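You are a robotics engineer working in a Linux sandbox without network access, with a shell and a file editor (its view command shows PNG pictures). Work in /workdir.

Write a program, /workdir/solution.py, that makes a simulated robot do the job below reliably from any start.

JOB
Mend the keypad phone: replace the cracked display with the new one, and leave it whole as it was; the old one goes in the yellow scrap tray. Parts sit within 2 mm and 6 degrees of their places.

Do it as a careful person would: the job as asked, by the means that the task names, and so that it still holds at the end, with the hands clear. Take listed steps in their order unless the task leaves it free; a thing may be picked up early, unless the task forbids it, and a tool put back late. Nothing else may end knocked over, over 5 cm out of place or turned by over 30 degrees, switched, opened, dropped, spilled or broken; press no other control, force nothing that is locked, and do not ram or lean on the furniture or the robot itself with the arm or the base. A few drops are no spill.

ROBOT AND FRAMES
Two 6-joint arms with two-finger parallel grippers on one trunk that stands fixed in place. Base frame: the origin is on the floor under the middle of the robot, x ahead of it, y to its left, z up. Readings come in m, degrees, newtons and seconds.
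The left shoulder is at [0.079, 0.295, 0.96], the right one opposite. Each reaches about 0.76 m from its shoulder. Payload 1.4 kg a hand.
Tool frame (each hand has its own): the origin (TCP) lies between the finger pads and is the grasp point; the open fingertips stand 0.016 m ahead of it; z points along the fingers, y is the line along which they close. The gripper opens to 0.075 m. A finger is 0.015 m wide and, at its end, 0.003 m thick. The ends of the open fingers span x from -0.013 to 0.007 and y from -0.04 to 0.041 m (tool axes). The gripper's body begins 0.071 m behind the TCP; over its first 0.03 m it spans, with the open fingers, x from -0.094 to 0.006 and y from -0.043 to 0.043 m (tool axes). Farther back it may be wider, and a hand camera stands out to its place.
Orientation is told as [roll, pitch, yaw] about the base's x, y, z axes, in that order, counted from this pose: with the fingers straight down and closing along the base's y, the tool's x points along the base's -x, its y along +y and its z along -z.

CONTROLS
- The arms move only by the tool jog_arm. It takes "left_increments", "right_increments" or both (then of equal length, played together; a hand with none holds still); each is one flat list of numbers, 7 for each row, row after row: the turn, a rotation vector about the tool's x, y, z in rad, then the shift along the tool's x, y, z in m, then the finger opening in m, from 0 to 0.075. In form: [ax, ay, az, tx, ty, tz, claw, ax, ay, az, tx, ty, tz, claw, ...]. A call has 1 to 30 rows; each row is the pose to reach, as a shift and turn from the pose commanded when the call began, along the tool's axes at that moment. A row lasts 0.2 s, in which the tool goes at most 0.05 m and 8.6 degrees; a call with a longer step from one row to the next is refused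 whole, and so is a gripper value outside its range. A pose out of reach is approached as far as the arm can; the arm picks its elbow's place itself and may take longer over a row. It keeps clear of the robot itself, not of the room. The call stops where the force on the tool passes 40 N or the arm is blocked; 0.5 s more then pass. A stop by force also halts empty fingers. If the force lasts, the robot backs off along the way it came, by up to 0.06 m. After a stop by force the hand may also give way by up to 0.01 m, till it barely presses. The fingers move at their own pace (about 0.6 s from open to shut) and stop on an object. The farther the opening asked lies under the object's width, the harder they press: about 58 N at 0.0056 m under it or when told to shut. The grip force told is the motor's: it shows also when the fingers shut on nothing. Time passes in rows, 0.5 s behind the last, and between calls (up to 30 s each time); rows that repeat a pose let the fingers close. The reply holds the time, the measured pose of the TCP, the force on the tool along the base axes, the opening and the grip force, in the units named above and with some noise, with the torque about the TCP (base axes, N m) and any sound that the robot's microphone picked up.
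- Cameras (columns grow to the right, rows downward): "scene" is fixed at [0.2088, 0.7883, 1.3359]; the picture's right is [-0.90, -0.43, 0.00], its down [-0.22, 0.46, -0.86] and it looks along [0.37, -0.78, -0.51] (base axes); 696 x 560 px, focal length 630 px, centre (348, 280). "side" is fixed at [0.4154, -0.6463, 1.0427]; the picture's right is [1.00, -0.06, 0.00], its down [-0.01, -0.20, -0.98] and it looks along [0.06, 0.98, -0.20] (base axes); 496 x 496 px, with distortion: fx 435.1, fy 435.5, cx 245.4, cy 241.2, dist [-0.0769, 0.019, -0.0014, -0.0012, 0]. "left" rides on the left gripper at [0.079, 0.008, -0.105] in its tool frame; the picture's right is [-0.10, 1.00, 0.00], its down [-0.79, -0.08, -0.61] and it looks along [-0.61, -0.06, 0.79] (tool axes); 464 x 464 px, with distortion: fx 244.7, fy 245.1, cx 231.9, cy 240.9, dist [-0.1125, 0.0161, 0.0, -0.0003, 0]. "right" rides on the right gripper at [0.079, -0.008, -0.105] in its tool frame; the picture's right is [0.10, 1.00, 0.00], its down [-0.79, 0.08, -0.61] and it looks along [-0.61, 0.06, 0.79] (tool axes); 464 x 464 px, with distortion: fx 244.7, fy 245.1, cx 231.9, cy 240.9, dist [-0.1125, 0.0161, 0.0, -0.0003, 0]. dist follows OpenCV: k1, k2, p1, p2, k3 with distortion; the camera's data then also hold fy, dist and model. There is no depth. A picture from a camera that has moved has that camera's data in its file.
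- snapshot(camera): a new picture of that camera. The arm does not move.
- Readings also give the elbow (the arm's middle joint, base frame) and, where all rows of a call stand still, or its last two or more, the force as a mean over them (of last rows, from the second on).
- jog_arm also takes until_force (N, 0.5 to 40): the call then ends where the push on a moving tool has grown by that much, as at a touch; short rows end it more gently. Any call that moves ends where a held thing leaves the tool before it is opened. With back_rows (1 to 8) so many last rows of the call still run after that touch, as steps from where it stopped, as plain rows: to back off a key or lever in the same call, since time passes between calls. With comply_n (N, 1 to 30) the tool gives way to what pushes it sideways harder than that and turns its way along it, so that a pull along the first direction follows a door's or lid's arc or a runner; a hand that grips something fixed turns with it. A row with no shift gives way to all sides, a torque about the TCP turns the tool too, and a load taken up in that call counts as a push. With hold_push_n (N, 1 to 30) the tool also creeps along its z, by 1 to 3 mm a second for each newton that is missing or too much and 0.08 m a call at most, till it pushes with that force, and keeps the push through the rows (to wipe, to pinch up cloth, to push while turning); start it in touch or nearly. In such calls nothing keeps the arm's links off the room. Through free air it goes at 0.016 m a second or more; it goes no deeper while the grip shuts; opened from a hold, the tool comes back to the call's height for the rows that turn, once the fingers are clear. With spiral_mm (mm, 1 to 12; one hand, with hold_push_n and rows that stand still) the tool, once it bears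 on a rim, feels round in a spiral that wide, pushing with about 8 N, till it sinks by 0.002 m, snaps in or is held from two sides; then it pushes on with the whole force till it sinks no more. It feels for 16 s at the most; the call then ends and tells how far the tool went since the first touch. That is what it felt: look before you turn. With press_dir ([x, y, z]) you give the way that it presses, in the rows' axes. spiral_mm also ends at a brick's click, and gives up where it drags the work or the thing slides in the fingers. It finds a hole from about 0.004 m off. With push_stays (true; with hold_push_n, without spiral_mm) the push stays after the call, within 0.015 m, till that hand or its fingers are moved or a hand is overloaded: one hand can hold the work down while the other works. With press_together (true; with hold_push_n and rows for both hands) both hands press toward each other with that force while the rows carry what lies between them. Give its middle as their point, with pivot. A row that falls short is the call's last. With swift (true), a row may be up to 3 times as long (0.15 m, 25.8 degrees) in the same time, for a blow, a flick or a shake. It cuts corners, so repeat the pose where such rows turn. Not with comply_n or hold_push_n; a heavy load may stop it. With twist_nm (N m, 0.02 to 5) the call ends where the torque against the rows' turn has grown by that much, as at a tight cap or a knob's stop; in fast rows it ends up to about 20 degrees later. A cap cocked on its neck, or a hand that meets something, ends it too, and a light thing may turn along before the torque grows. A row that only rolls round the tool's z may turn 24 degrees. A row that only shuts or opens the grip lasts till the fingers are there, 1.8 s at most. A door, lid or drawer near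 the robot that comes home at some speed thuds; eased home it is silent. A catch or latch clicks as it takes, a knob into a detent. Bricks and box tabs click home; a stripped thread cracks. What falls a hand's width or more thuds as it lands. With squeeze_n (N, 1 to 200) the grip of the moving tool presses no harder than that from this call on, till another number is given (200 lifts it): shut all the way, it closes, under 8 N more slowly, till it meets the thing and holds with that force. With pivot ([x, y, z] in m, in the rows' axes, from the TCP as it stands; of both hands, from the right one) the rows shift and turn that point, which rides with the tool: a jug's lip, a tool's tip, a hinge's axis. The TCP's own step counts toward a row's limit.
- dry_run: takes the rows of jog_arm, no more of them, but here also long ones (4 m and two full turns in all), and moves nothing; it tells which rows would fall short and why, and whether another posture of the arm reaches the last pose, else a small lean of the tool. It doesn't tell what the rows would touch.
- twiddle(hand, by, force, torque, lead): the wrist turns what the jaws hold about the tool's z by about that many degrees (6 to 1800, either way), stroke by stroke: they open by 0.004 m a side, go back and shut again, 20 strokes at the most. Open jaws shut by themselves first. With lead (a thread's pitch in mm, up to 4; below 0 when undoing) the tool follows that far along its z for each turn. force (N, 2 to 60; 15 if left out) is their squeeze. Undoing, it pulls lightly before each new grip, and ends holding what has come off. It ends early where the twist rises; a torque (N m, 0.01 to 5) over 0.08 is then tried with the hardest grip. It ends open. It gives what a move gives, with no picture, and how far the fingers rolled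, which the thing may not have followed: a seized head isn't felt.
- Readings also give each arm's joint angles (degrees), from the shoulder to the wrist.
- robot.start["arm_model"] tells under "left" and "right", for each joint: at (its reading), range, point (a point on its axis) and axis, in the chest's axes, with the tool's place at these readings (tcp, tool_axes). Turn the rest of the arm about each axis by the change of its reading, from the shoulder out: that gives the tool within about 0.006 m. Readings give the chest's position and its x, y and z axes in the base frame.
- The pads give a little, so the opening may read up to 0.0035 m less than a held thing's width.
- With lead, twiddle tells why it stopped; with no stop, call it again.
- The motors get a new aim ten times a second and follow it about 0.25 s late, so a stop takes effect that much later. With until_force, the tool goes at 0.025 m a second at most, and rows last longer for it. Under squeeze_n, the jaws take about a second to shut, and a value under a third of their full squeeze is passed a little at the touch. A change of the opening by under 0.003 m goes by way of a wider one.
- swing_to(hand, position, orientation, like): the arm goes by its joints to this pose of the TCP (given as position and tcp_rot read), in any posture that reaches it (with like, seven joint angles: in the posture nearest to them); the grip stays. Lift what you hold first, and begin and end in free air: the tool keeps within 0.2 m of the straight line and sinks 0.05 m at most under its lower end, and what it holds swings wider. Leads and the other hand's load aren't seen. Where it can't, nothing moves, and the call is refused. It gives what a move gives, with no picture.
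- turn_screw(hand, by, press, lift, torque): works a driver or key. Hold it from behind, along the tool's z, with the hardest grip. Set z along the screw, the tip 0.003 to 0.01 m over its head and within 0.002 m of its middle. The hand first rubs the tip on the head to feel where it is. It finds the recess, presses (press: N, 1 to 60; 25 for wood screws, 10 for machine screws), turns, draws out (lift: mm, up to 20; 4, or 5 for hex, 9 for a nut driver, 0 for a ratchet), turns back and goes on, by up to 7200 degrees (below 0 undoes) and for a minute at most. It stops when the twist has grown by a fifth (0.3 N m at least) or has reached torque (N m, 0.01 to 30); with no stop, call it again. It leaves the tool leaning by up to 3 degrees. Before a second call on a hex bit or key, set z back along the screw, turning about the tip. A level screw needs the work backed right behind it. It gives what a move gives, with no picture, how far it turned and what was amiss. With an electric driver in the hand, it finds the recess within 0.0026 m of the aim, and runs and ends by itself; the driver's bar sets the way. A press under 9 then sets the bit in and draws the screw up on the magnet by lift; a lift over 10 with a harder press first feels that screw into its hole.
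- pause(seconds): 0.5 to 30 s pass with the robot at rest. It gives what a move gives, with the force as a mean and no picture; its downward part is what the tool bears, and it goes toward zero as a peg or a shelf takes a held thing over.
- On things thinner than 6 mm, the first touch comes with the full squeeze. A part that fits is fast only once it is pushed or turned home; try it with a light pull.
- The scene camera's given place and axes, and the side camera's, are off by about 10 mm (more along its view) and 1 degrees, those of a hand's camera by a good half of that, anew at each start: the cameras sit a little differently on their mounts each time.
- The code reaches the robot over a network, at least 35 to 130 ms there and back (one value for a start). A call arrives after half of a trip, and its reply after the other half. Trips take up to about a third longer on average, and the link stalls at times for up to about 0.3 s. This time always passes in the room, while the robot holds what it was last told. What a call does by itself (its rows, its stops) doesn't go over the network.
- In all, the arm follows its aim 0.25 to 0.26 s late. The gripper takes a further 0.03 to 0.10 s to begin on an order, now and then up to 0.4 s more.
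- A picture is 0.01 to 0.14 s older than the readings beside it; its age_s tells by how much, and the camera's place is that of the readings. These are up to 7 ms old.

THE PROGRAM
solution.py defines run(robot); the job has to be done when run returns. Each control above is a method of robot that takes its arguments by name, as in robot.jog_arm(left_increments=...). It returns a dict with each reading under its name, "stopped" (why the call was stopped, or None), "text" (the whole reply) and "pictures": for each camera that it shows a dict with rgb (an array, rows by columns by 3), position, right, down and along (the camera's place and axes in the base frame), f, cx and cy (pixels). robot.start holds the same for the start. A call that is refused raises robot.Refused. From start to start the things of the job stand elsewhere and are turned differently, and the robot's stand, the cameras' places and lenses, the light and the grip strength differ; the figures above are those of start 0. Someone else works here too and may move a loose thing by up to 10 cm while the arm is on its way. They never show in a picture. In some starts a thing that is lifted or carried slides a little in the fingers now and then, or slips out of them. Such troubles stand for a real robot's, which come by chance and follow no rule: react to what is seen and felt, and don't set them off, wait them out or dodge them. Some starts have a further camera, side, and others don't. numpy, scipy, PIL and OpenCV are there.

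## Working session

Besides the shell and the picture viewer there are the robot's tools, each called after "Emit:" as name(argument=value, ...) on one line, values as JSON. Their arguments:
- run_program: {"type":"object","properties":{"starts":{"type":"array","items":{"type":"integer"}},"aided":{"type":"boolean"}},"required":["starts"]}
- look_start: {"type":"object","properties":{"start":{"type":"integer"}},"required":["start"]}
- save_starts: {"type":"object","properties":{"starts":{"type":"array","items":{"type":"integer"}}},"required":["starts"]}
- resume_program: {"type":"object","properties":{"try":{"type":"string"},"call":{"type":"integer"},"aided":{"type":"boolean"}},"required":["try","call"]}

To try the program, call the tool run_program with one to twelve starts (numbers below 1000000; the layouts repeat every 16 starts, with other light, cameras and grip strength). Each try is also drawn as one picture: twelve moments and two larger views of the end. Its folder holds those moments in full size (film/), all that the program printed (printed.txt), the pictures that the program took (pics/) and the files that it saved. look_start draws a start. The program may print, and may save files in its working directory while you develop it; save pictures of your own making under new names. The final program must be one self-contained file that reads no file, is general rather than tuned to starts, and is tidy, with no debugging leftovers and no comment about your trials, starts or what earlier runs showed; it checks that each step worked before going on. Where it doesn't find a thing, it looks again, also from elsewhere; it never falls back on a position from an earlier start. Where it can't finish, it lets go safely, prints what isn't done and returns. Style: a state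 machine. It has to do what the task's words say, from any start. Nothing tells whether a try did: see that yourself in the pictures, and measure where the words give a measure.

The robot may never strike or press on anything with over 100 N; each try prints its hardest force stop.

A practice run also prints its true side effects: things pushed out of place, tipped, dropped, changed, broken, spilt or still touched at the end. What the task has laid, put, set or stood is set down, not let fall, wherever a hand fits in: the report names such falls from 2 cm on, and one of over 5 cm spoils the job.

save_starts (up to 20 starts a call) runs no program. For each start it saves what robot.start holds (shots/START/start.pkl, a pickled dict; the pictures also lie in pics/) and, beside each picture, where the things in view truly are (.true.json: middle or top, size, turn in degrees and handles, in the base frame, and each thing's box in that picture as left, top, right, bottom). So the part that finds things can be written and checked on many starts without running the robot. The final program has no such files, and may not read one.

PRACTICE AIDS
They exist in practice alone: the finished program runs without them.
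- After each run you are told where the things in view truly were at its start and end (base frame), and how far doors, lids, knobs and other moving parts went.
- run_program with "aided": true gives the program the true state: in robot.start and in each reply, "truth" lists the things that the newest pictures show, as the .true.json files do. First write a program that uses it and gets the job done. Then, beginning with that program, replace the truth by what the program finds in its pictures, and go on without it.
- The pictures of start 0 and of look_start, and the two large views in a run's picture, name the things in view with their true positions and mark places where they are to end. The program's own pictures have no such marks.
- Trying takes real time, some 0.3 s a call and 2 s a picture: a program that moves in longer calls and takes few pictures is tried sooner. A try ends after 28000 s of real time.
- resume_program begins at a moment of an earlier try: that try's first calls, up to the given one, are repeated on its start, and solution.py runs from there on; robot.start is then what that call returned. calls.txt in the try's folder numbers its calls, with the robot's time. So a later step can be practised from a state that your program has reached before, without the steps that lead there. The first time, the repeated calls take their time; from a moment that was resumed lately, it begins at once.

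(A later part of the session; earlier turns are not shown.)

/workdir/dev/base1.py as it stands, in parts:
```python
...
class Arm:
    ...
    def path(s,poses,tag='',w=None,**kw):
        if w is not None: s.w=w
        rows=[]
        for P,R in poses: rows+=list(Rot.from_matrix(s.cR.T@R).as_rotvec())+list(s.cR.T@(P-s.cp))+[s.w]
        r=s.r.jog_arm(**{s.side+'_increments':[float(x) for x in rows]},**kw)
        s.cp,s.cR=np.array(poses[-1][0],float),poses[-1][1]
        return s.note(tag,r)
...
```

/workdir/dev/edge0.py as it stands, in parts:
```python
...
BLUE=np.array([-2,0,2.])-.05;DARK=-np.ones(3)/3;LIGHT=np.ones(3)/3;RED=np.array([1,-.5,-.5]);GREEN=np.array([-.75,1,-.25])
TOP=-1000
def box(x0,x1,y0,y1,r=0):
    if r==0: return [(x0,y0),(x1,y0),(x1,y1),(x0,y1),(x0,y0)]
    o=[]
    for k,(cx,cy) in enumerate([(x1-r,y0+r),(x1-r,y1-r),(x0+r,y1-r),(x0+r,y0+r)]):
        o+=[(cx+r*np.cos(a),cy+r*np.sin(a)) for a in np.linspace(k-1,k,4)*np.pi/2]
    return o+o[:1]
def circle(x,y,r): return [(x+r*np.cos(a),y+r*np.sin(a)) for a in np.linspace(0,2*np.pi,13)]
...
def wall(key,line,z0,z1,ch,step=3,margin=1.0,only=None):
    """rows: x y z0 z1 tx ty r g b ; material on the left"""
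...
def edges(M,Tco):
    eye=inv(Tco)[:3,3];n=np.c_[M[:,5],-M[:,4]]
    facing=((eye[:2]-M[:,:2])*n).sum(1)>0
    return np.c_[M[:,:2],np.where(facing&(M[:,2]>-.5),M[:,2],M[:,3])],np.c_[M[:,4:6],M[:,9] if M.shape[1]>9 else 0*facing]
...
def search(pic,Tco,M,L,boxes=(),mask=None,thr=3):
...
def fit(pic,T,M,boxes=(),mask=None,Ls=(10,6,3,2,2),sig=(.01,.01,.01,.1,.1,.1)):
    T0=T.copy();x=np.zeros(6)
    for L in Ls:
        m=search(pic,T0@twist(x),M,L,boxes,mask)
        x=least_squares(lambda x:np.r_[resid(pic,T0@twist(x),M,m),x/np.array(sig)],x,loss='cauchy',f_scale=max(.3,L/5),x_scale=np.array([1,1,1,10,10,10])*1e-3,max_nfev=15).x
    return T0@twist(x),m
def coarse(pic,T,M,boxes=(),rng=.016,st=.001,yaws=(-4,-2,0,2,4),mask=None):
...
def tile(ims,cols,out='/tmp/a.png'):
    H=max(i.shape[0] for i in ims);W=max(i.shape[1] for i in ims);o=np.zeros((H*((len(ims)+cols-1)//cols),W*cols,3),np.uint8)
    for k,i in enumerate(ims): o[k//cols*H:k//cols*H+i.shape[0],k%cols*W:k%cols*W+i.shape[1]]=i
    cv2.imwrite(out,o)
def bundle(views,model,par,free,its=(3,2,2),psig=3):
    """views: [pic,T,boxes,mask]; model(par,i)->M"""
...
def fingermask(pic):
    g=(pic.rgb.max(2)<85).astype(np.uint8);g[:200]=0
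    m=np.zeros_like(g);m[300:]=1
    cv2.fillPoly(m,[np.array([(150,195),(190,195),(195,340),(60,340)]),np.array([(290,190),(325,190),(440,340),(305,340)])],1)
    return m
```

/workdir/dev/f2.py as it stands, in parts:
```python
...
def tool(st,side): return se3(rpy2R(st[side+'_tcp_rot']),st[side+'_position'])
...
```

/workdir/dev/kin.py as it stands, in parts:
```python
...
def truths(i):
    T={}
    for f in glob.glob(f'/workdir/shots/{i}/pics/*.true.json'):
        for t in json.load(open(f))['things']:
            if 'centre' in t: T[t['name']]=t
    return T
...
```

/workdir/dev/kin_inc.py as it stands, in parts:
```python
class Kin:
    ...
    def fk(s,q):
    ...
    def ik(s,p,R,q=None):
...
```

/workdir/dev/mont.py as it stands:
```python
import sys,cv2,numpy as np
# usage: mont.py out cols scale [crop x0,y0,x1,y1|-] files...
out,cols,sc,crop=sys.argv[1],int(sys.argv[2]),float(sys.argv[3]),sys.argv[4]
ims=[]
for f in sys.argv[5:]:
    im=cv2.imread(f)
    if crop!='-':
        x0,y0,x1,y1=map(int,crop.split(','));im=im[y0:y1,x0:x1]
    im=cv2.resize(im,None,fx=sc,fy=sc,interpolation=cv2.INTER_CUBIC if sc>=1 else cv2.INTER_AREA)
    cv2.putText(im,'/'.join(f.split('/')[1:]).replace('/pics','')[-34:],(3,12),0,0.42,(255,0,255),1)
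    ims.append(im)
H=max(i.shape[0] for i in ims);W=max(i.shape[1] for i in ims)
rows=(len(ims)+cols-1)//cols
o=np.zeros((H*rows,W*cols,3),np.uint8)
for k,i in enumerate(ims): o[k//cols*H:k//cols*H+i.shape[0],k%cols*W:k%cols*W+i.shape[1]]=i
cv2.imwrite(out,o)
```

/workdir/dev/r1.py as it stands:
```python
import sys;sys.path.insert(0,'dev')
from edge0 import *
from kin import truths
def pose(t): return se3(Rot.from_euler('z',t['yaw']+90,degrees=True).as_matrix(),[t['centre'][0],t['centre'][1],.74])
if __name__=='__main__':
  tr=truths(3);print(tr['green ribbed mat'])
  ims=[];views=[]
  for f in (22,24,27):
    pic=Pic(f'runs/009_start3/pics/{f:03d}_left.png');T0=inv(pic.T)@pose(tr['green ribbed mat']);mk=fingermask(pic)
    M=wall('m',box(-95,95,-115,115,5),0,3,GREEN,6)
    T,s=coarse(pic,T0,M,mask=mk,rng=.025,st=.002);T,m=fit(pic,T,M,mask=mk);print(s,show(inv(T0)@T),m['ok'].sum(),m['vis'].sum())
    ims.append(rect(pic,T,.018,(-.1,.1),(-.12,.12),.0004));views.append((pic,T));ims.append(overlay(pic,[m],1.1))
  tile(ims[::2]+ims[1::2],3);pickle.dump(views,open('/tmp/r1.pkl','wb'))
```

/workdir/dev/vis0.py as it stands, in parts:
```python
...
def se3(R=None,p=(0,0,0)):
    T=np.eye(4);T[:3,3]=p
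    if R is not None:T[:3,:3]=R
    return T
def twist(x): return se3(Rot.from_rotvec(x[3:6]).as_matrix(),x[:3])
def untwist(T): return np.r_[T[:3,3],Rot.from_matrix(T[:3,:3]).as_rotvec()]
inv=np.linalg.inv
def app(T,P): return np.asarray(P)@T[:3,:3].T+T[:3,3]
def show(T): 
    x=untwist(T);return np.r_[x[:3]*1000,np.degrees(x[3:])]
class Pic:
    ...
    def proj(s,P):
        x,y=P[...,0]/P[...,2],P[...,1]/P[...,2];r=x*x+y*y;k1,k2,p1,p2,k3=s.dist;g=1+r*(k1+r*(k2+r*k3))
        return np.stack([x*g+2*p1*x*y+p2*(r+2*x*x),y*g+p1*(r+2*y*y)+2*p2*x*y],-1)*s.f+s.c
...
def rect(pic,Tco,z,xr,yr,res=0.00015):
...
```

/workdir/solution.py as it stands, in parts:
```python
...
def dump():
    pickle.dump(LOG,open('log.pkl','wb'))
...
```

View /tmp/a.png

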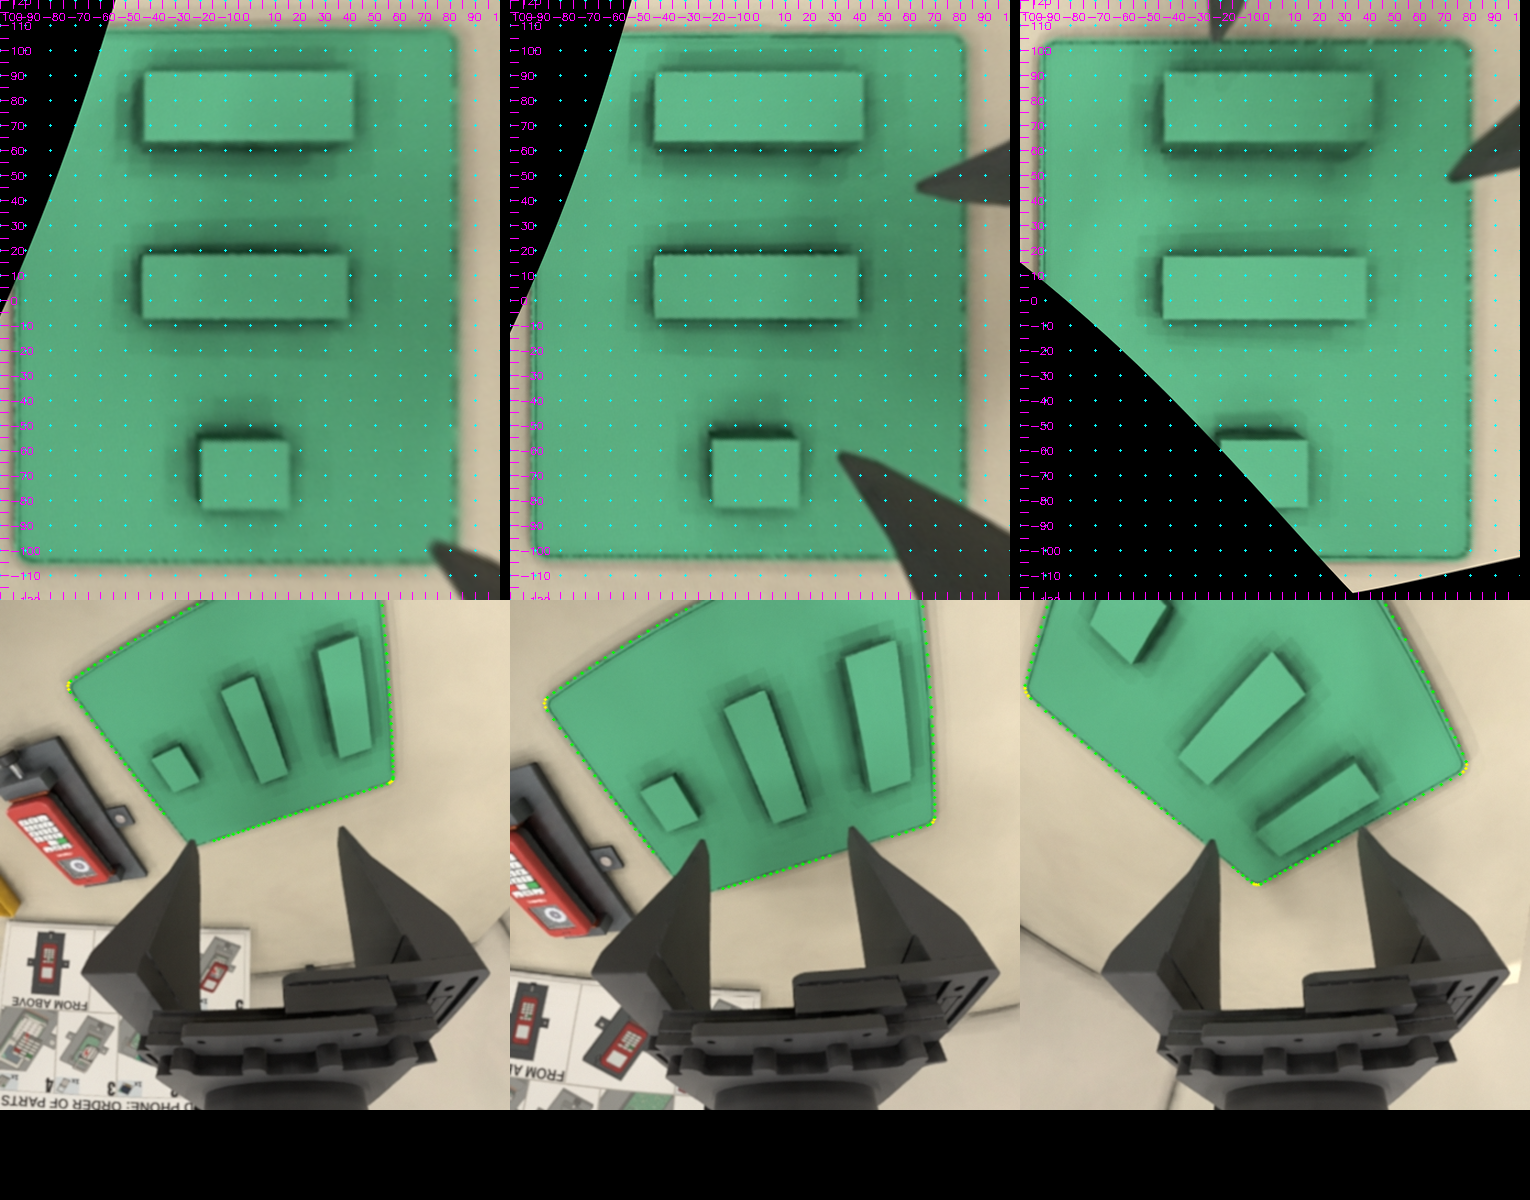

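```bash
cd /workdir; cat > dev/r2.py <<'E'
import sys;sys.path.insert(0,'dev')
from r1 import *
p=dict(mx=95,my=115,mz=3,r=4,h=18,ax=-1,ay=-70,al=18,aw=14,bx=-1,by=6,bl=42,bw=13,cx=0,cy=78,cl=42,cw=15)
def model(p,i=0):
    g=type('o',(),p);o=[wall('m',box(-g.mx,g.mx,-g.my,g.my,g.r),0,g.mz,GREEN,8,4,only=[3,7,11,15])]
    for k in 'abc':
        x,y,l,w=[p[k+s] for s in 'xylw'];o.append(wall(k,box(x-l,x+l,y-w,y+w),g.h,g.h,LIGHT,3,2))
    return np.vstack(o)
views=[[a,b,(),fingermask(a)] for a,b in pickle.load(open('/tmp/r1.pkl','rb'))]
ims=[]
for i in range(16):
    pic=Pic(f'shots/{i}/pics/000_scene.png');t=truths(i)['green ribbed mat'];T0=inv(pic.T)@pose(t);M=model(p)
    T,s=coarse(pic,T0,M,rng=.04,st=.002,yaws=(-2,0,2));T,m=fit(pic,T,M,Ls=(5,3,2,2));print(i,round(s,1),show(inv(T0)@T),m['ok'].sum(),m['vis'].sum())
    ims.append(rect(pic,T,.018,(-.1,.1),(-.12,.12),.0008))
    if m['ok'].sum()>250:views.append([pic,T,(),None])
tile(ims,6)
p,ms=bundle(views,model,p,[k for k in p if k not in('mx','my','r')],its=(3,3,2,2))
E
python3 dev/r2.py
```

```text
0 7.3 [-11.43   2.4    3.61  -1.09  -0.37   0.05] 136 145
1 4.9 [  7.79   0.13 -22.6    1.42   0.84  -0.71] 252 280
2 3.5 [-9.46 42.33 -0.8   6.44 -0.4  -1.31] 217 280
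3 5.9 [-11.73  -9.47   2.97  -3.82   2.87  -1.27] 79 85
4 1.6 [ 16.72 -20.93  10.46  -1.21  -1.43   0.  ] 96 280
5 4.2 [-24.41   1.78  14.26   2.55  -0.57   1.78] 204 280
6 6.0 [ 6.59  9.8  -1.16 -0.98  0.7  -0.32] 82 82
7 2.5 [  2.34  19.04 -11.88   1.    -2.73   1.21] 140 280
8 6.0 [ 6.81  9.19 -3.    0.07 -0.84  1.65] 187 208
9 6.1 [12.44  3.77  1.79 -1.09 -0.61  0.82] 226 237
10 5.2 [-25.52  38.68  -1.1    3.63   1.07   0.62] 247 280
11 3.1 [ -9.53   7.13 -24.28   3.     1.82  -0.78] 144 280
12 1.5 [  5.61 -62.97  24.27   0.36   0.12   0.95] 73 280
13 3.2 [ 0.31 10.98 12.48  0.68 -0.61  0.06] 141 280
14 4.7 [ -2.59 -18.9  -10.42   1.05   0.66   0.35] 222 280
15 4.2 [ 6.88  0.98  4.77  1.16 -1.82  0.78] 192 280
mad [0.11, 0.08, 0.14, 0.18]
mz=-3.91(0.58), h=8.59(0.39), ax=-1.09(0.13), ay=-70.63(0.16), al=17.69(0.07), aw=13.75(0.05), bx=-1.06(0.12), by=5.14(0.12), bl=41.38(0.08), bw=12.86(0.03), cx=0.32(0.13), cy=78.42(0.13), cl=42.31(0.08), cw=14.10(0.04)
```

View /tmp/a.png

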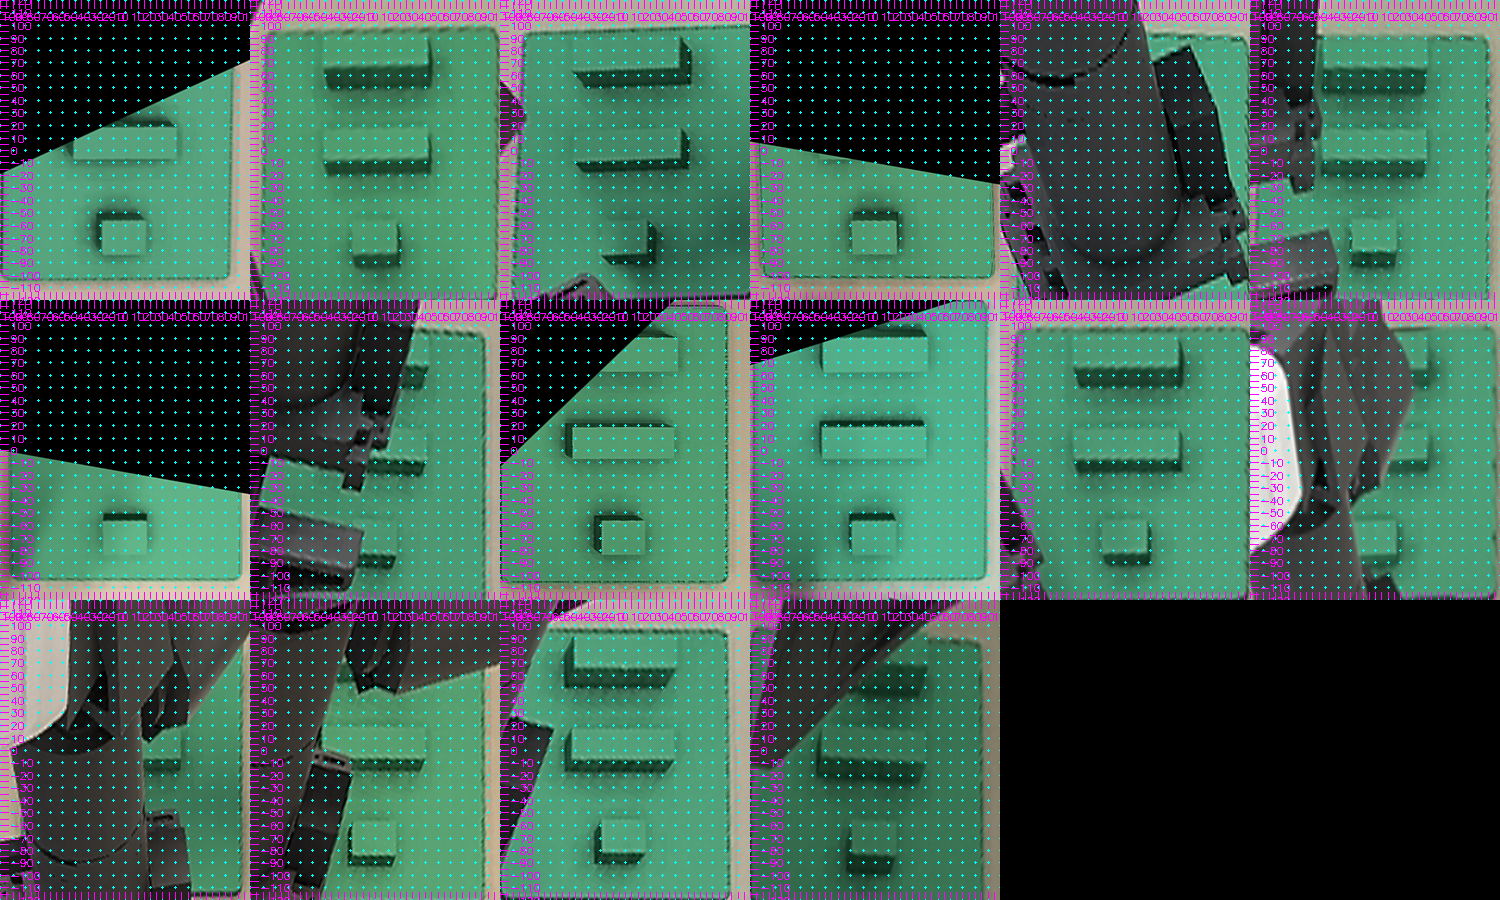

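```bash
cd /workdir; ls runs/011_start1 runs/009_start3 | head -30; cat > dev/h1.py <<'E'
# dev harness (metres)
R0=np.diag([-1.,1,-1])
def rpy2R(a): return Rot.from_euler('xyz',a,degrees=True).as_matrix()@R0
def say(*a):
    with open('say.txt','a') as f: print(*a,file=f)
LOG=[];NC=[0]
GAUGE=twist(np.r_[.002,0,-.0017,0,np.radians(-4.86),0])
FP=dict(xa=5.5,za=16,t=2.84,xb=-7.96,xc=-38.95,zc=-22,xd=6,yd=5.71,zd=-14.79,xe=6,ye=13.2,ze=-38)
def fmodel(p,w):
    rows=[];g=type('o',(),p)
    line=np.array([(g.xe,g.ye,g.ze),(g.xd,g.yd,g.zd),(g.xa,g.t,g.za),(g.xa,0,g.za),(g.xb,0,g.za),(g.xc,0,g.zc)],float)
    for sg in(1,-1):
        L=(line+[0,w*500,0])*[1,sg,1]
        for a,b,n in zip(L,L[1:],(12,12,2,6,14)):
            d=(b-a)/np.linalg.norm(b-a)*sg
            for s in (np.linspace(.12,.88,n) if n>2 else(.45,.55)):
                P=(a+(b-a)*s)/1000;rows.append(np.r_[P,P[2],d[:2],DARK,d[2]])
    return np.array(rows)
def fcoarse(a,T,M):
    m=search(a,T,M,2);n=m['n'];P,_=edges(M,T)
    im=gaussian_filter(a.rgb.mean(2),1.2);gy,gx=np.gradient(im);g=np.arange(-.014,.0141,.001)
    D=np.stack(np.meshgrid(g,g,g[::2]),-1).reshape(-1,3)
    uv=np.round(a.proj(app(T,P)[None]+D[:,None])).astype(int).clip(0,463);u,v=uv[...,0],uv[...,1]
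    s=np.clip(-gx[v,u]*n[:,0]-gy[v,u]*n[:,1],-5,15).mean(1);k=s.argmax()
    return se3(None,D[k])@T,s[k]
def vicemodel(cover=True):
    x0,x1,w,h,tx,ty,th=-91.5,91.5,44.9,8.9,11.7,66.3,5.2
    o=[wall('p1',[(tx+3,-w),(x1,-w),(x1,w),(tx+3,w)],TOP,h,BLUE,4,3),wall('p2',[(-tx-3,w),(x0,w),(x0,12)],TOP,h,BLUE,4,3),wall('p3',[(x0,-12),(x0,-w),(-tx-3,-w)],TOP,h,BLUE,4,3),
     wall('t1',[(tx,w+4),(tx,ty),(-tx,ty),(-tx,w+4)],TOP,th,BLUE,3,2),wall('t2',[(-tx,-w-4),(-tx,-ty),(tx,-ty),(tx,-w-4)],TOP,th,BLUE,3,2),
     wall('b1',circle(0,56.8,4.76),7.8,7.8,LIGHT),wall('b2',circle(0,-56.8,4.76),7.8,7.8,LIGHT)]
    if cover:o.append(wall('c',box(-55.5,55.5,-23.73,23.73,7.45),33.2,40.75,RED,4,only=[0,1,2,3,4,5,6,7,8,9,10,12,13,14,15]))
    return np.vstack(o)
BOX=[(-55,55,-23,23,10,41),(-74,-58,-27,27,10,31),(58,74,-27,27,10,31),(-100,-86,-9,9,12,30),(-90,86,-44,44,0,7)]
RIBS=dict(a=(0,-70.3,17.7,13.8),b=(0,5.2,41.5,12.9),c=(0,78.3,42,14.1))
def matmodel():
    return np.vstack([wall('m',box(-95,95,-115,115,4),0,4,GREEN,8,4,only=[3,7,11,15])]+[wall(k,box(x-l,x+l,y-w,y+w),18,18,LIGHT,3,2) for k,(x,y,l,w) in RIBS.items()])
PLAY=np.array([.22,.75,.25,.15,.35,.35])
def at(x,y,z,yaw=0,tilt=0):
    "tool pose with the fingertips' middle at x,y,z (mm)"
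    R=rpy2R([0,-tilt,yaw]);return se3(R,np.array([x,y,z])/1000-R[:,2]*.015)
class Hand:
    def __init__(s,robot,side):
        st=robot.start;s.side=side;s.last=st;s.w=.075;s.kin=Kin(st,side);s.cT=s.read();s.s=np.zeros(6);s.dp=np.zeros(3);s.dR=np.eye(3)
        a=Pic(st['pictures'][side]);s.nom=inv(a.T)@s.cT;M=fmodel(FP,.075)
        T,sc=fcoarse(a,s.nom@GAUGE,M);T,m=fit(a,T,M,Ls=(6,3,2,2),sig=(.01,.01,.01,.01,.01,.01));s.ct=T@inv(GAUGE);say('cal',side,sc,show(inv(s.nom)@s.ct),m['ok'].sum())
        s.r=robot
    def read(s): return se3(rpy2R(s.last[s.side+'_tcp_rot']),s.last[s.side+'_position'])
    def q(s): return np.array(s.last[s.side+'_joint angles'])[s.kin.idx]
    def true(s,T=None):
        T=s.read() if T is None else T
        return se3(s.dR@T[:3,:3],T[:3,3]+s.dp)
    def tip(s,A=np.eye(4)):
        T=inv(A)@s.true();return np.r_[app(T,[0,0,.015])*1000,Rot.from_matrix(T[:3,:3]@R0).as_euler('xyz',degrees=True)]
    def note(s,tag,r,A=np.eye(4)):
        s.last=r;sd=s.side;NC[0]+=1
        say(NC[0],tag,'t',r['time_s'],'tip',s.tip(A).round(1),'lag',((s.read()-s.cT)[:3,3]*1000).round(1),'F',r[sd+'_wrist_force'],'w',r[sd+'_width'],r[sd+'_gripper_force'],r['stopped'] or '',[l for l in r['text'].split('\n') if 'ound' in l or 'hear' in l or 'click' in l])
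        LOG.append((tag,r));return r
    def send(s,T,n=None,hold=0,tag='',A=np.eye(4),w=None,step=.03,**kw):
        if w is not None:s.w=w
        x=untwist(inv(s.cT)@T)
        if n is None:n=int(min(30-hold,max(1,np.ceil(np.linalg.norm(x[:3])/step),np.ceil(np.linalg.norm(x[3:])/.1))))
        rows=[]
        for i in list(range(1,n+1))+[n]*hold: rows+=list(x[3:]*i/n)+list(x[:3]*i/n)+[s.w]
        r=s.r.jog_arm(**{s.side+'_increments':[float(v) for v in rows]},**kw);s.cT=T
        return s.note(tag,r,A)
    def go(s,A,G,**kw):
        T=A@G;k=s.kin;p,R=T[:3,3]-s.dp,s.dR.T@T[:3,:3];q0=s.q();Tr=s.read()
        qn,_=k.ik(Tr[:3,3],Tr[:3,:3],q0);qt,e=k.ik(p,R,q0);qc,_=k.ik(s.cT[:3,3],s.cT[:3,:3],q0)
        if e>1e-3: say('UNREACHABLE',e)
        d=qt-qn;sg=np.where(np.abs(d)>.06,np.sign(d),s.s)
        if np.abs(d).max()>8: qc=qt+PLAY*sg
        else: qc=qc+d+PLAY*(sg-s.s)
        s.s=sg;p,R,_=k.fk(qc)
        return s.send(se3(R,p),A=A,**kw)
    def grip(s,w,hold=0,**kw): return s.send(s.cT,n=1,hold=hold,w=w,**kw)
    def snap(s,tag='',cam=None):
        r=s.r.snapshot(camera=cam or s.side);NC[0]+=1
        if cam: return
        a=Pic(r['pictures'][s.side]);a.tool=a.T@s.nom;a.T=s.true(a.tool)@inv(s.ct);LOG.append((tag,dict(T=a.T,tool=a.tool,ct=s.ct,w=s.last[s.side+'_width'],truth=r.get('truth'),n=NC[0])));say(NC[0],'snap',tag)
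        return a
    def fix(s,A,M,boxes=(),rough=False,tag='',mask=None):
        a=s.snap(tag);T=inv(a.T)@A;mk=fingermask(a) if mask is None else mask
        if rough:T,sc=coarse(a,T,M,boxes,mask=mk,rng=.026,st=.002,yaws=(-6,-4,-2,0,2,4,6))
        T,m=fit(a,T,M,boxes,mk,Ls=(8,5,3,2,2) if rough else (4,3,2,2));W=A@inv(T)@s.ct
        s.dp=W[:3,3]-a.tool[:3,3];s.dR=W[:3,:3]@a.tool[:3,:3].T;LOG[-1][1].update(Tca=T,A=A)
        say('  fix',(s.dp*1000).round(1),np.degrees(Rot.from_matrix(s.dR).as_rotvec()).round(1),m['ok'].sum(),m['vis'].sum(),'mad',np.median(np.abs(m['off'][m['ok']])).round(2),'tip',s.tip(A).round(1))
def tpose(t):
    return se3(Rot.from_euler('z',t['yaw']+90,degrees=True).as_matrix(),[t['centre'][0],t['centre'][1],.74])
def truth(r,name):
    for t in r['truth']:
        if t['name']==name and 'centre' in t: return t
def save(**st):
    pickle.dump(LOG,open('log.pkl','wb'))
    for v in st.values():
        if isinstance(v,Hand):v.r=None
    pickle.dump({k:(v.__dict__|{'kin':v.kin.__dict__} if isinstance(v,Hand) else v) for k,v in st.items()}|{'NC':NC[0]},open('state.pkl','wb'))
def load(robot,run):
    st=pickle.load(open(f'/workdir/runs/{run}/state.pkl','rb'));NC[0]=st['NC']
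    for k in('L','Rh'):
        if k in st:
            h=Hand.__new__(Hand);h.__dict__.update(st[k]);kk=Kin.__new__(Kin);kk.__dict__.update(h.kin);h.kin=kk;h.r=robot;st[k]=h
    return st
E
cat > dev/mk.sh <<'E'
#!/bin/bash
cd /workdir; (cat dev/vis0.py; tail -n +2 dev/edge0.py; cat dev/kin_inc.py dev/h1.py $1) > solution.py; python3 -c "import solution"
E
chmod +x dev/mk.sh
cat > dev/e1.py <<'E'
def run(robot):
    L=Hand(robot,'left');Rh=Hand(robot,'right')
    V=tpose(truth(robot.start,'red front cover'));Mt=tpose(truth(robot.start,'green ribbed mat'))
    try:
        for w in(.045,.012):
            L.grip(w,3);L.snap('w')
        L.go(V,at(0,0,110),w=.066,tag='hover');L.fix(V,vicemodel(),BOX,True)
        L.go(V,at(0,0,62),tag='low');L.fix(V,vicemodel(),BOX)
        L.go(V,at(0,0,47),tag='lower',step=.004);L.fix(V,vicemodel(),BOX)
        L.go(V,at(0,0,35.5),tag='at',step=.002);L.fix(V,vicemodel(),BOX)
        L.grip(.03,3,squeeze_n=40,tag='grip',A=V);L.fix(V,vicemodel(),BOX)
        T=L.cT.copy()
        for i in range(1,9):
            L.send(se3(None,[0,0,.005*i])@T,n=2,hold=1,tag='pull',A=V)
        L.fix(V,vicemodel(False),BOX);L.snap(cam='side')
        L.go(V,at(0,0,100),tag='up');L.snap('held')
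    finally: save(L=L,Rh=Rh,V=V,Mt=Mt)
E
dev/mk.sh dev/e1.py
```

```text
runs/009_start3:
calls.txt
film
film.png
log.pkl
pics
printed.txt
say.txt
solution.py

runs/011_start1:
calls.txt
film
film.png
out.pkl
pics
printed.txt
say.txt
solution.py
```

Emit:
run_program(starts=[1], aided=true)

```text
start 1: the program ran to its end; ended at 25 s after 26 calls; force stops 0; side effects: kp cover is still touched; picture: runs/012_start1/film.png
truly, at the start (base frame, m): rubber keypad middle [0.468, 0.2, 0.78], turned -90.0 degrees; new display middle [0.38, 0.077, 0.756], turned -109.0 degrees; steel display frame middle [0.49, 0.2, 0.777], turned -90.0 degrees; red front cover middle [0.49, 0.2, 0.777], turned -90.0 degrees; cracked display middle [0.516, 0.2, 0.777], turned -90.0 degrees; yellow scrap tray top [0.542, 0.03, 0.744], turned -105.0 degrees; green spares mat middle [0.38, 0.077, 0.747], turned -109.0 degrees; green ribbed mat middle [0.435, 0.454, 0.749], turned -104.0 degrees; yellow scrap tray middle [0.542, 0.03, 0.754], turned -105.0 degrees
truly, at the end (base frame, m): rubber keypad middle [0.468, 0.2, 0.78], turned -90.0 degrees; new display middle [0.38, 0.077, 0.756], turned -109.0 degrees; steel display frame middle [0.49, 0.2, 0.777], turned -90.0 degrees; red front cover middle [0.489, 0.202, 0.858], turned -90.0 degrees; cracked display middle [0.516, 0.2, 0.777], turned -90.0 degrees; yellow scrap tray top [0.542, 0.03, 0.744], turned -105.0 degrees; green spares mat middle [0.38, 0.077, 0.747], turned -109.0 degrees; yellow scrap tray middle [0.542, 0.03, 0.754], turned -105.0 degrees; green ribbed mat middle [0.435, 0.454, 0.749], turned -104.0 degrees; keypad phone leaflet middle [0.793, 0.18, 0.873], turned -73.0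 degrees
```

```bash
cd /workdir; cat runs/012_start1/say.txt; ls runs/012_start1/pics/*.png; python3 dev/mont.py /tmp/a.png 3 1.1 - $(ls runs/012_start1/pics/*.png | tail -6)
```

```text
cal left 14.610982703862103 [ 3.14  0.94 -2.94  0.71  0.22  0.12] 92
cal right 12.982532199654063 [12.74 -4.8  -5.64  0.22  0.64 -0.25] 90
1  t 3.0 tip [342.4 255.9 953.7   0.    0.2   0. ] lag [0.1 0.1 0. ] F [-0.1, 0.2, 0.0] w 0.0451 0.1  []
2 snap w
3  t 4.6 tip [342.4 255.9 953.7   0.    0.2   0. ] lag [0.1 0.1 0. ] F [-0.6, -0.3, 0.0] w 0.012 0.0  []
4 snap w
5 hover t 6.7 tip [  1.2  -0.1 109.4  -0.1   0.   -0.2] lag [1.1 1.9 4.1] F [-8.3, 2.2, -1.0] w 0.0655 0.1  []
6 snap 
  fix [ 4.7  1.  -2.2] [-1.9 -0.2 -1.4] 221 223 mad 0.22 tip [  6.    0.4 107.2  -2.   -0.2  -1.6]
7 low t 8.2 tip [ 2.8 -0.6 60.9 -0.2  0.1  0.1] lag [ 5.5 -0.3  5.4] F [2.3, 0.3, 1.1] w 0.0655 0.1  []
8 snap 
  fix [ 0.5  0.2 -1.4] [-1.2 -2.1 -1.5] 184 184 mad 0.25 tip [-1.  -1.3 61.7  0.4 -1.8  0. ]
9 lower t 9.7 tip [-4.5  1.4 47.5  0.3  0.2 -0.2] lag [-0.6 -0.5  3.7] F [-4.3, 0.6, 0.4] w 0.0655 0.1  []
10 snap 
  fix [ 0.4 -1.3 -1.6] [-1.4 -2.1 -1.8] 152 152 mad 0.3 tip [-4.6 -0.2 47.3  0.2  0.2 -0.5]
11 at t 11.9 tip [ 2.6 -0.8 38.4 -0.3 -0.7  0.2] lag [ 0.7 -0.4  7. ] F [-0.8, 0.4, 0.9] w 0.0655 0.1  []
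12 snap 
  fix [ 0.2 -1.2 -1.2] [-1.3 -2.1 -1.8] 156 158 mad 0.26 tip [ 2.5 -0.7 38.8 -0.3 -0.7  0.2]
13 grip t 14.1 tip [ 1.9 -0.2 35.7 -0.3 -0.3  0.3] lag [0.2 0.1 3.9] F [0.4, -0.2, -0.5] w 0.0475 34.0  []
14 snap 
  fix [ 0.3 -0.9 -1.6] [-1.5 -2.2 -1.8] 140 150 mad 0.22 tip [ 2.   0.1 35.3 -0.5 -0.3  0.4]
15 pull t 15.4 tip [ 1.7  0.2 35.2 -0.4 -0.1  0.4] lag [ 0.   0.2 -1.2] F [-5.1, 1.0, 0.2] w 0.0475 34.3  []
16 pull t 16.6 tip [ 1.2  0.3 35.9 -0.4 -0.   0.4] lag [-0.5  0.3 -5.5] F [-3.9, 0.6, -1.9] w 0.0475 34.3  []
17 pull t 17.8 tip [ 1.  -0.1 36.2 -0.4  0.3  0.3] lag [ -0.6  -0.1 -10.2] F [-5.2, 1.3, -5.0] w 0.0475 34.2  []
18 pull t 18.9 tip [ 1.   0.5 36.3 -0.4  0.4  0.3] lag [ -0.6   0.5 -15.1] F [-9.4, 2.3, -6.6] w 0.0475 34.1  []
19 pull t 20.1 tip [-2.8  0.6 42.6 -0.1  1.5  0.4] lag [ -4.1   0.5 -13.8] F [-0.9, 0.4, -2.2] w 0.0475 34.4  ['heard: pop']
20 pull t 21.3 tip [-1.6  0.9 52.5 -0.2  1.1  0.4] lag [-3.   0.9 -8.9] F [-0.2, 0.0, -1.0] w 0.0475 34.3  []
21 pull t 22.5 tip [-2.3  0.5 56.7 -0.2  1.4  0.4] lag [-3.6  0.5 -9.7] F [0.7, -0.1, -1.2] w 0.0475 34.3  []
22 pull t 23.6 tip [-1.9  0.5 61.6 -0.2  1.3  0.4] lag [-3.2  0.5 -9.8] F [0.5, 0.5, -1.4] w 0.0475 34.1  []
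23 snap 
  fix [ 1.9 -0.8 -3.6] [-1.6 -0.9 -1.8] 91 105 mad 0.24 tip [-0.5  0.7 59.6 -0.2  2.5  0.5]
25 up t 24.9 tip [  2.9   0.6 114.3  -0.3  -1.9  -0.2] lag [-0.4  1.9 -6.7] F [3.5, 0.9, -1.7] w 0.0475 33.9  []
26 snap held
runs/012_start1/pics/000_left.png
runs/012_start1/pics/000_right.png
runs/012_start1/pics/000_scene.png
runs/012_start1/pics/000_side.png
runs/012_start1/pics/002_left.png
runs/012_start1/pics/004_left.png
runs/012_start1/pics/007_left.png
runs/012_start1/pics/009_left.png
runs/012_start1/pics/011_left.png
runs/012_start1/pics/014_left.png
runs/012_start1/pics/016_left.png
runs/012_start1/pics/027_left.png
runs/012_start1/pics/028_side.png
runs/012_start1/pics/030_left.png
```

View /tmp/a.png

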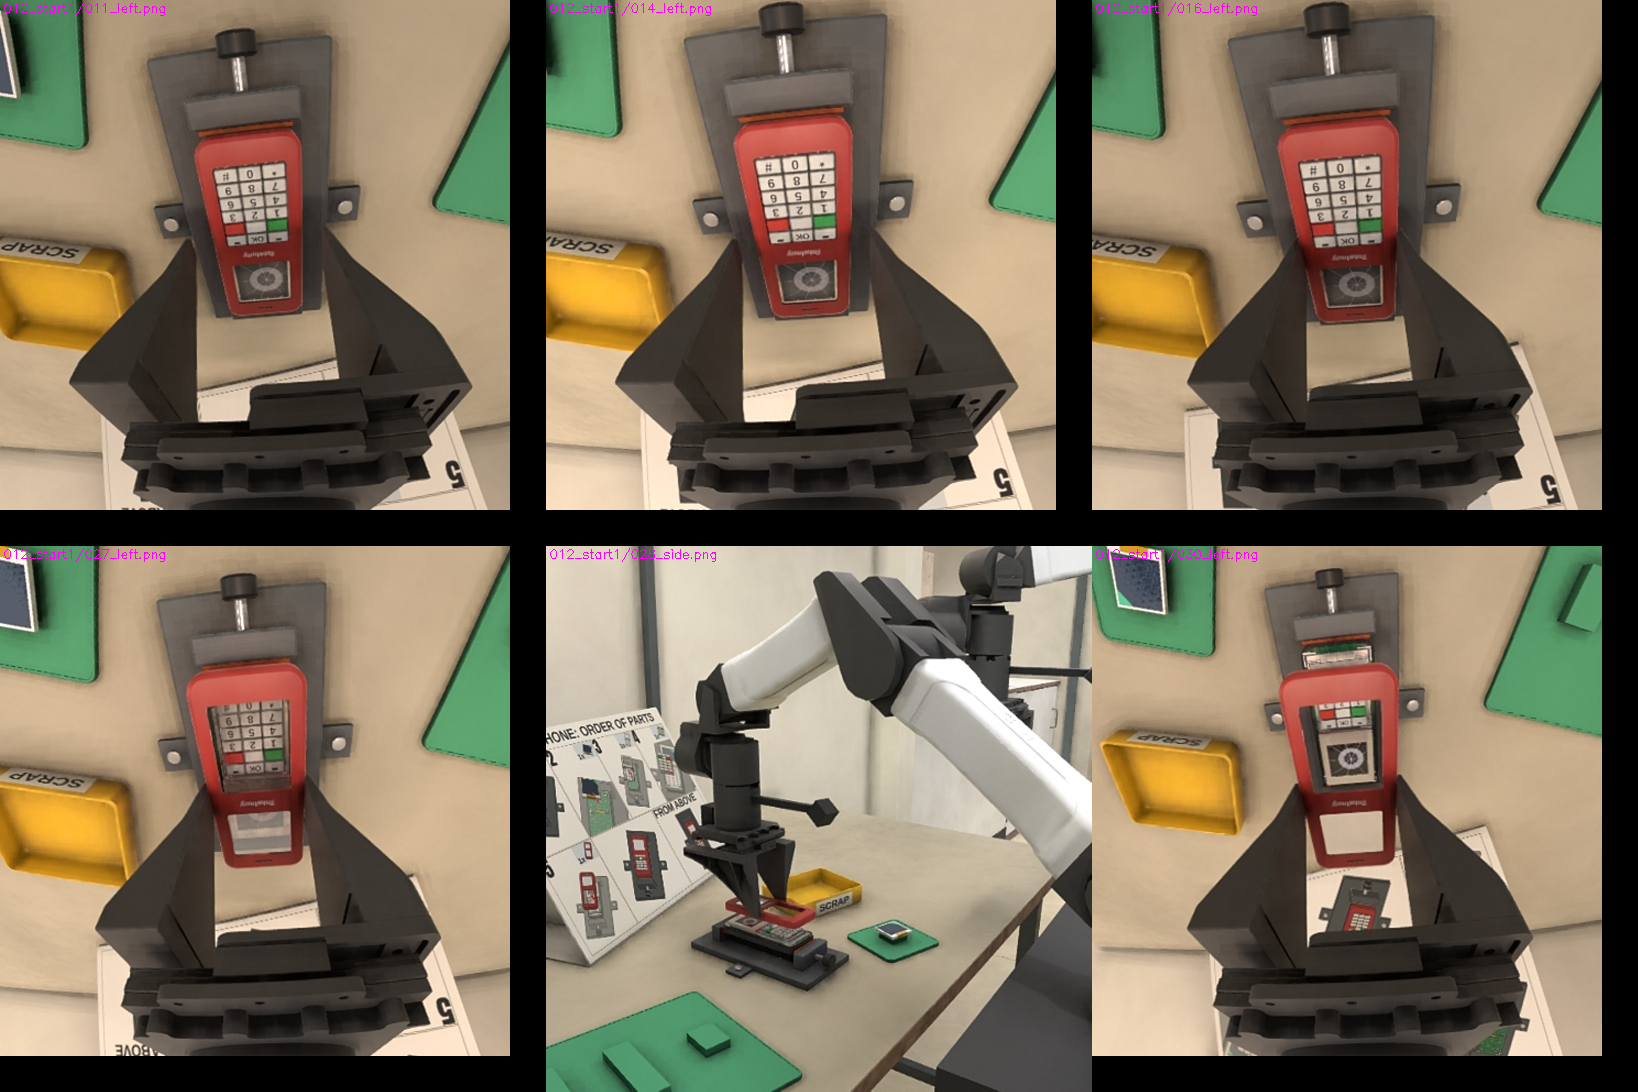

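```bash
cd /workdir; sed -i 's/LOG.append((tag,r));return r/LOG.append((tag,r,s.cT.copy()));return r/' dev/h1.py; cat > dev/e2.py <<'E'
def run(robot):
    st=load(robot,'012_start1');L,Rh,V,Mt=[st[k] for k in('L','Rh','V','Mt')]
    try:
        x,y,_,_=RIBS['c']
        L.go(Mt,at(x-20,y-40,110),tag='mat');L.fix(Mt,matmodel(),(),True)
        L.go(Mt,at(x+2,y,40),tag='low');L.snap('rib')
        L.go(Mt,at(x+2,y,20),tag='low',step=.004)
        T=L.cT.copy()
        for i in range(1,5):
            L.send(se3(None,[0,0,-.004*i])@T,n=2,hold=1,tag='down',A=Mt)
        L.snap('down');L.snap(cam='side')
        L.grip(.066,1,tag='open',A=Mt);L.snap('open')
        L.go(Mt,at(x,y,70),tag='up');L.fix(Mt,matmodel(),(),True)
        L.go(V,at(0,0,110),w=.075,tag='hover');L.fix(V,vicemodel(False),BOX,True)
        L.go(V,at(20,0,60),tag='low');L.fix(V,vicemodel(False),BOX)
        L.go(V,at(55,0,56),tag='far');L.fix(V,vicemodel(False),BOX)
        L.go(V,at(0,25,58,yaw=70),tag='side');L.fix(V,vicemodel(False),BOX,True)
        L.go(V,at(0,-25,58,yaw=-70),tag='side');L.fix(V,vicemodel(False),BOX,True)
        L.go(V,at(-22,0,60),tag='near');L.fix(V,vicemodel(False),BOX,True)
    finally: save(L=L,Rh=Rh,V=V,Mt=Mt)
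E
dev/mk.sh dev/e2.py
```

```text
(no output)
```

Emit:
resume_program(try="runs/012_start1", call=26, aided=true)

```text
start 1: the program ran to its end; ended at 58 s after 27 calls; force stops 0; side effects: none; picture: runs/013_start1/film.png
truly, at the start (base frame, m): rubber keypad middle [0.468, 0.2, 0.78], turned -90.0 degrees; new display middle [0.38, 0.077, 0.756], turned -109.0 degrees; steel display frame middle [0.49, 0.2, 0.777], turned -90.0 degrees; red front cover middle [0.49, 0.2, 0.777], turned -90.0 degrees; cracked display middle [0.516, 0.2, 0.777], turned -90.0 degrees; yellow scrap tray top [0.542, 0.03, 0.744], turned -105.0 degrees; green spares mat middle [0.38, 0.077, 0.747], turned -109.0 degrees; green ribbed mat middle [0.435, 0.454, 0.749], turned -104.0 degrees; yellow scrap tray middle [0.542, 0.03, 0.754], turned -105.0 degrees
truly, at the end (base frame, m): rubber keypad middle [0.468, 0.2, 0.781], turned -90.0 degrees; new display middle [0.38, 0.077, 0.756], turned -109.0 degrees; steel display frame middle [0.49, 0.2, 0.779], turned -90.0 degrees; red front cover middle [0.452, 0.532, 0.755], turned -105.0 degrees; cracked display middle [0.516, 0.2, 0.777], turned -90.0 degrees; yellow scrap tray top [0.542, 0.03, 0.744], turned -105.0 degrees; green spares mat middle [0.38, 0.077, 0.747], turned -109.0 degrees; yellow scrap tray middle [0.542, 0.03, 0.754], turned -105.0 degrees; green ribbed mat middle [0.435, 0.454, 0.749], turned -104.0 degrees; keypad phone leaflet middle [0.793, 0.18, 0.873], turned -73.0 degrees
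```

```bash
cd /workdir; cat runs/013_start1/say.txt; python3 dev/mont.py /tmp/a.png 3 1.1 - $(ls runs/013_start1/pics/*.png | tail -9)
```

```text
27 mat t 27.8 tip [-19.   41.7 114.    1.   -0.5   0.1] lag [ 2.2  0.  -0.3] F [-7.0, -3.8, -1.0] w 0.0478 38.1  []
28 snap 
  fix [4.4 1.4 1.4] [-0.1 -0.6 -1.4] 214 246 mad 0.33 tip [-17.4  44.8 119.1   2.3   0.2   0.5]
29 low t 29.8 tip [ 0.  77.1 37.4 -0.2  0.4 -0. ] lag [-1.5 -1.4  2.5] F [-6.8, -4.3, 1.3] w 0.0478 38.3  []
30 snap rib
31 low t 31.5 tip [ 3.2 80.4 22.1  0.3 -0.4  0.1] lag [2.5 1.5 6.4] F [-0.6, -0.7, 1.2] w 0.0478 37.6  []
32 down t 32.6 tip [ 1.7 79.5 17.1  0.2 -0.2  0.1] lag [0.9 1.  5.4] F [-0.9, -1.6, 0.6] w 0.0478 37.7  []
33 down t 33.8 tip [ 2.2 80.1 16.5  0.3 -0.4  0.1] lag [1.5 1.5 8.8] F [-1.5, -1.3, 2.0] w 0.0478 38.3  []
34 down t 35.0 tip [ 2.3 79.9 16.3  0.3 -0.4  0.1] lag [ 1.6  1.3 12.6] F [0.4, -0.2, 4.2] w 0.0478 38.0  []
35 down t 36.2 tip [ 2.5 79.8 16.1  0.3 -0.4 -0. ] lag [ 1.7  1.1 16.4] F [0.0, -0.5, 5.7] w 0.0478 38.3  []
36 snap down
38 open t 37.5 tip [ 0.9 77.8  7.9 -0.3  0.1  0.1] lag [-0.1 -0.3  8.2] F [-1.9, -1.4, 2.4] w 0.0663 0.0  []
39 snap open
40 up t 38.8 tip [ 1.6 80.2 68.1 -0.1  0.1  0.1] lag [ 1.2 -2.3 -8.7] F [-0.2, -0.8, -2.1] w 0.0666 0.0  []
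41 snap 
  fix [ 3.4  1.2 -0.6] [-0.5 -0.6 -1.5] 194 227 mad 0.33 tip [ 0.8 79.6 66.1 -0.4 -0.  -0. ]
42 hover t 42.3 tip [  1.4  -0.8 119.1  -0.6  -1.   -0.4] lag [-0.3  0.6  2.6] F [-6.8, 1.6, -1.4] w 0.0749 0.0  []
43 snap 
  fix [ 4.1 -2.8 -2.2] [-0.7 -0.3 -1.5] 155 155 mad 0.22 tip [  2.   -4.8 117.5  -0.8  -0.7  -0.4]
44 low t 43.8 tip [19.4  0.9 59.8 -0.   0.4 -0.1] lag [-1.  -2.1  4.8] F [-7.9, 1.0, 0.7] w 0.0749 0.0  []
45 snap 
  fix [-0.6 -1.3 -1.4] [-1.7 -1.9 -1.8] 111 111 mad 0.28 tip [15.1  2.1 60.6 -1.  -1.2 -0.4]
UNREACHABLE 0.028265042607052385
46 far t 45.0 tip [46.3  0.5 49.  -0.6 -2.4  0.3] lag [-2.8 -3.2  2.5] F [-1.7, -0.3, 0.2] w 0.0749 0.1  []
47 snap 
  fix [-0.2  0.3 -0.4] [-3.1 -1.1 -0.8] 22 90 mad 0.18 tip [46.5  1.8 50.  -2.1 -1.5  1.3]
48 side t 48.4 tip [ 9.3 12.5 67.9 -3.2  1.3 69.4] lag [  6.9 -14.4   5.6] F [4.6, -2.8, 1.8] w 0.0749 0.0  ['heard: pop']
49 snap 
  fix [-1.  -1.6  1.2] [-1.9 -2.6 -2.2] 135 135 mad 0.24 tip [ 8.9 10.9 69.6 -4.3 -0.4 68.1]
50 side t 54.4 tip [ -4.6 -24.9  47.4  -1.4   0.8 -70.1] lag [-2.3  2.1 -5.8] F [-1.6, 1.0, -1.3] w 0.0749 0.0  []
51 snap 
  fix [ 0.7 -2.1 -2.9] [-0.7 -1.7 -1.3] 143 143 mad 0.24 tip [ -3.2 -25.2  43.3  -1.9   2.2 -69.3]
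52 near t 57.9 tip [-23.1  -1.7  58.7  -0.2   0.1  -0.2] lag [-2.3 -1.7 -5.6] F [8.1, -2.0, -0.9] w 0.0749 0.0  []
53 snap 
  fix [ 0.9 -1.6 -2.5] [-1.8 -1.  -1.9] 82 82 mad 0.18 tip [-23.1  -1.5  59.1  -1.3   0.9  -0.8]
```

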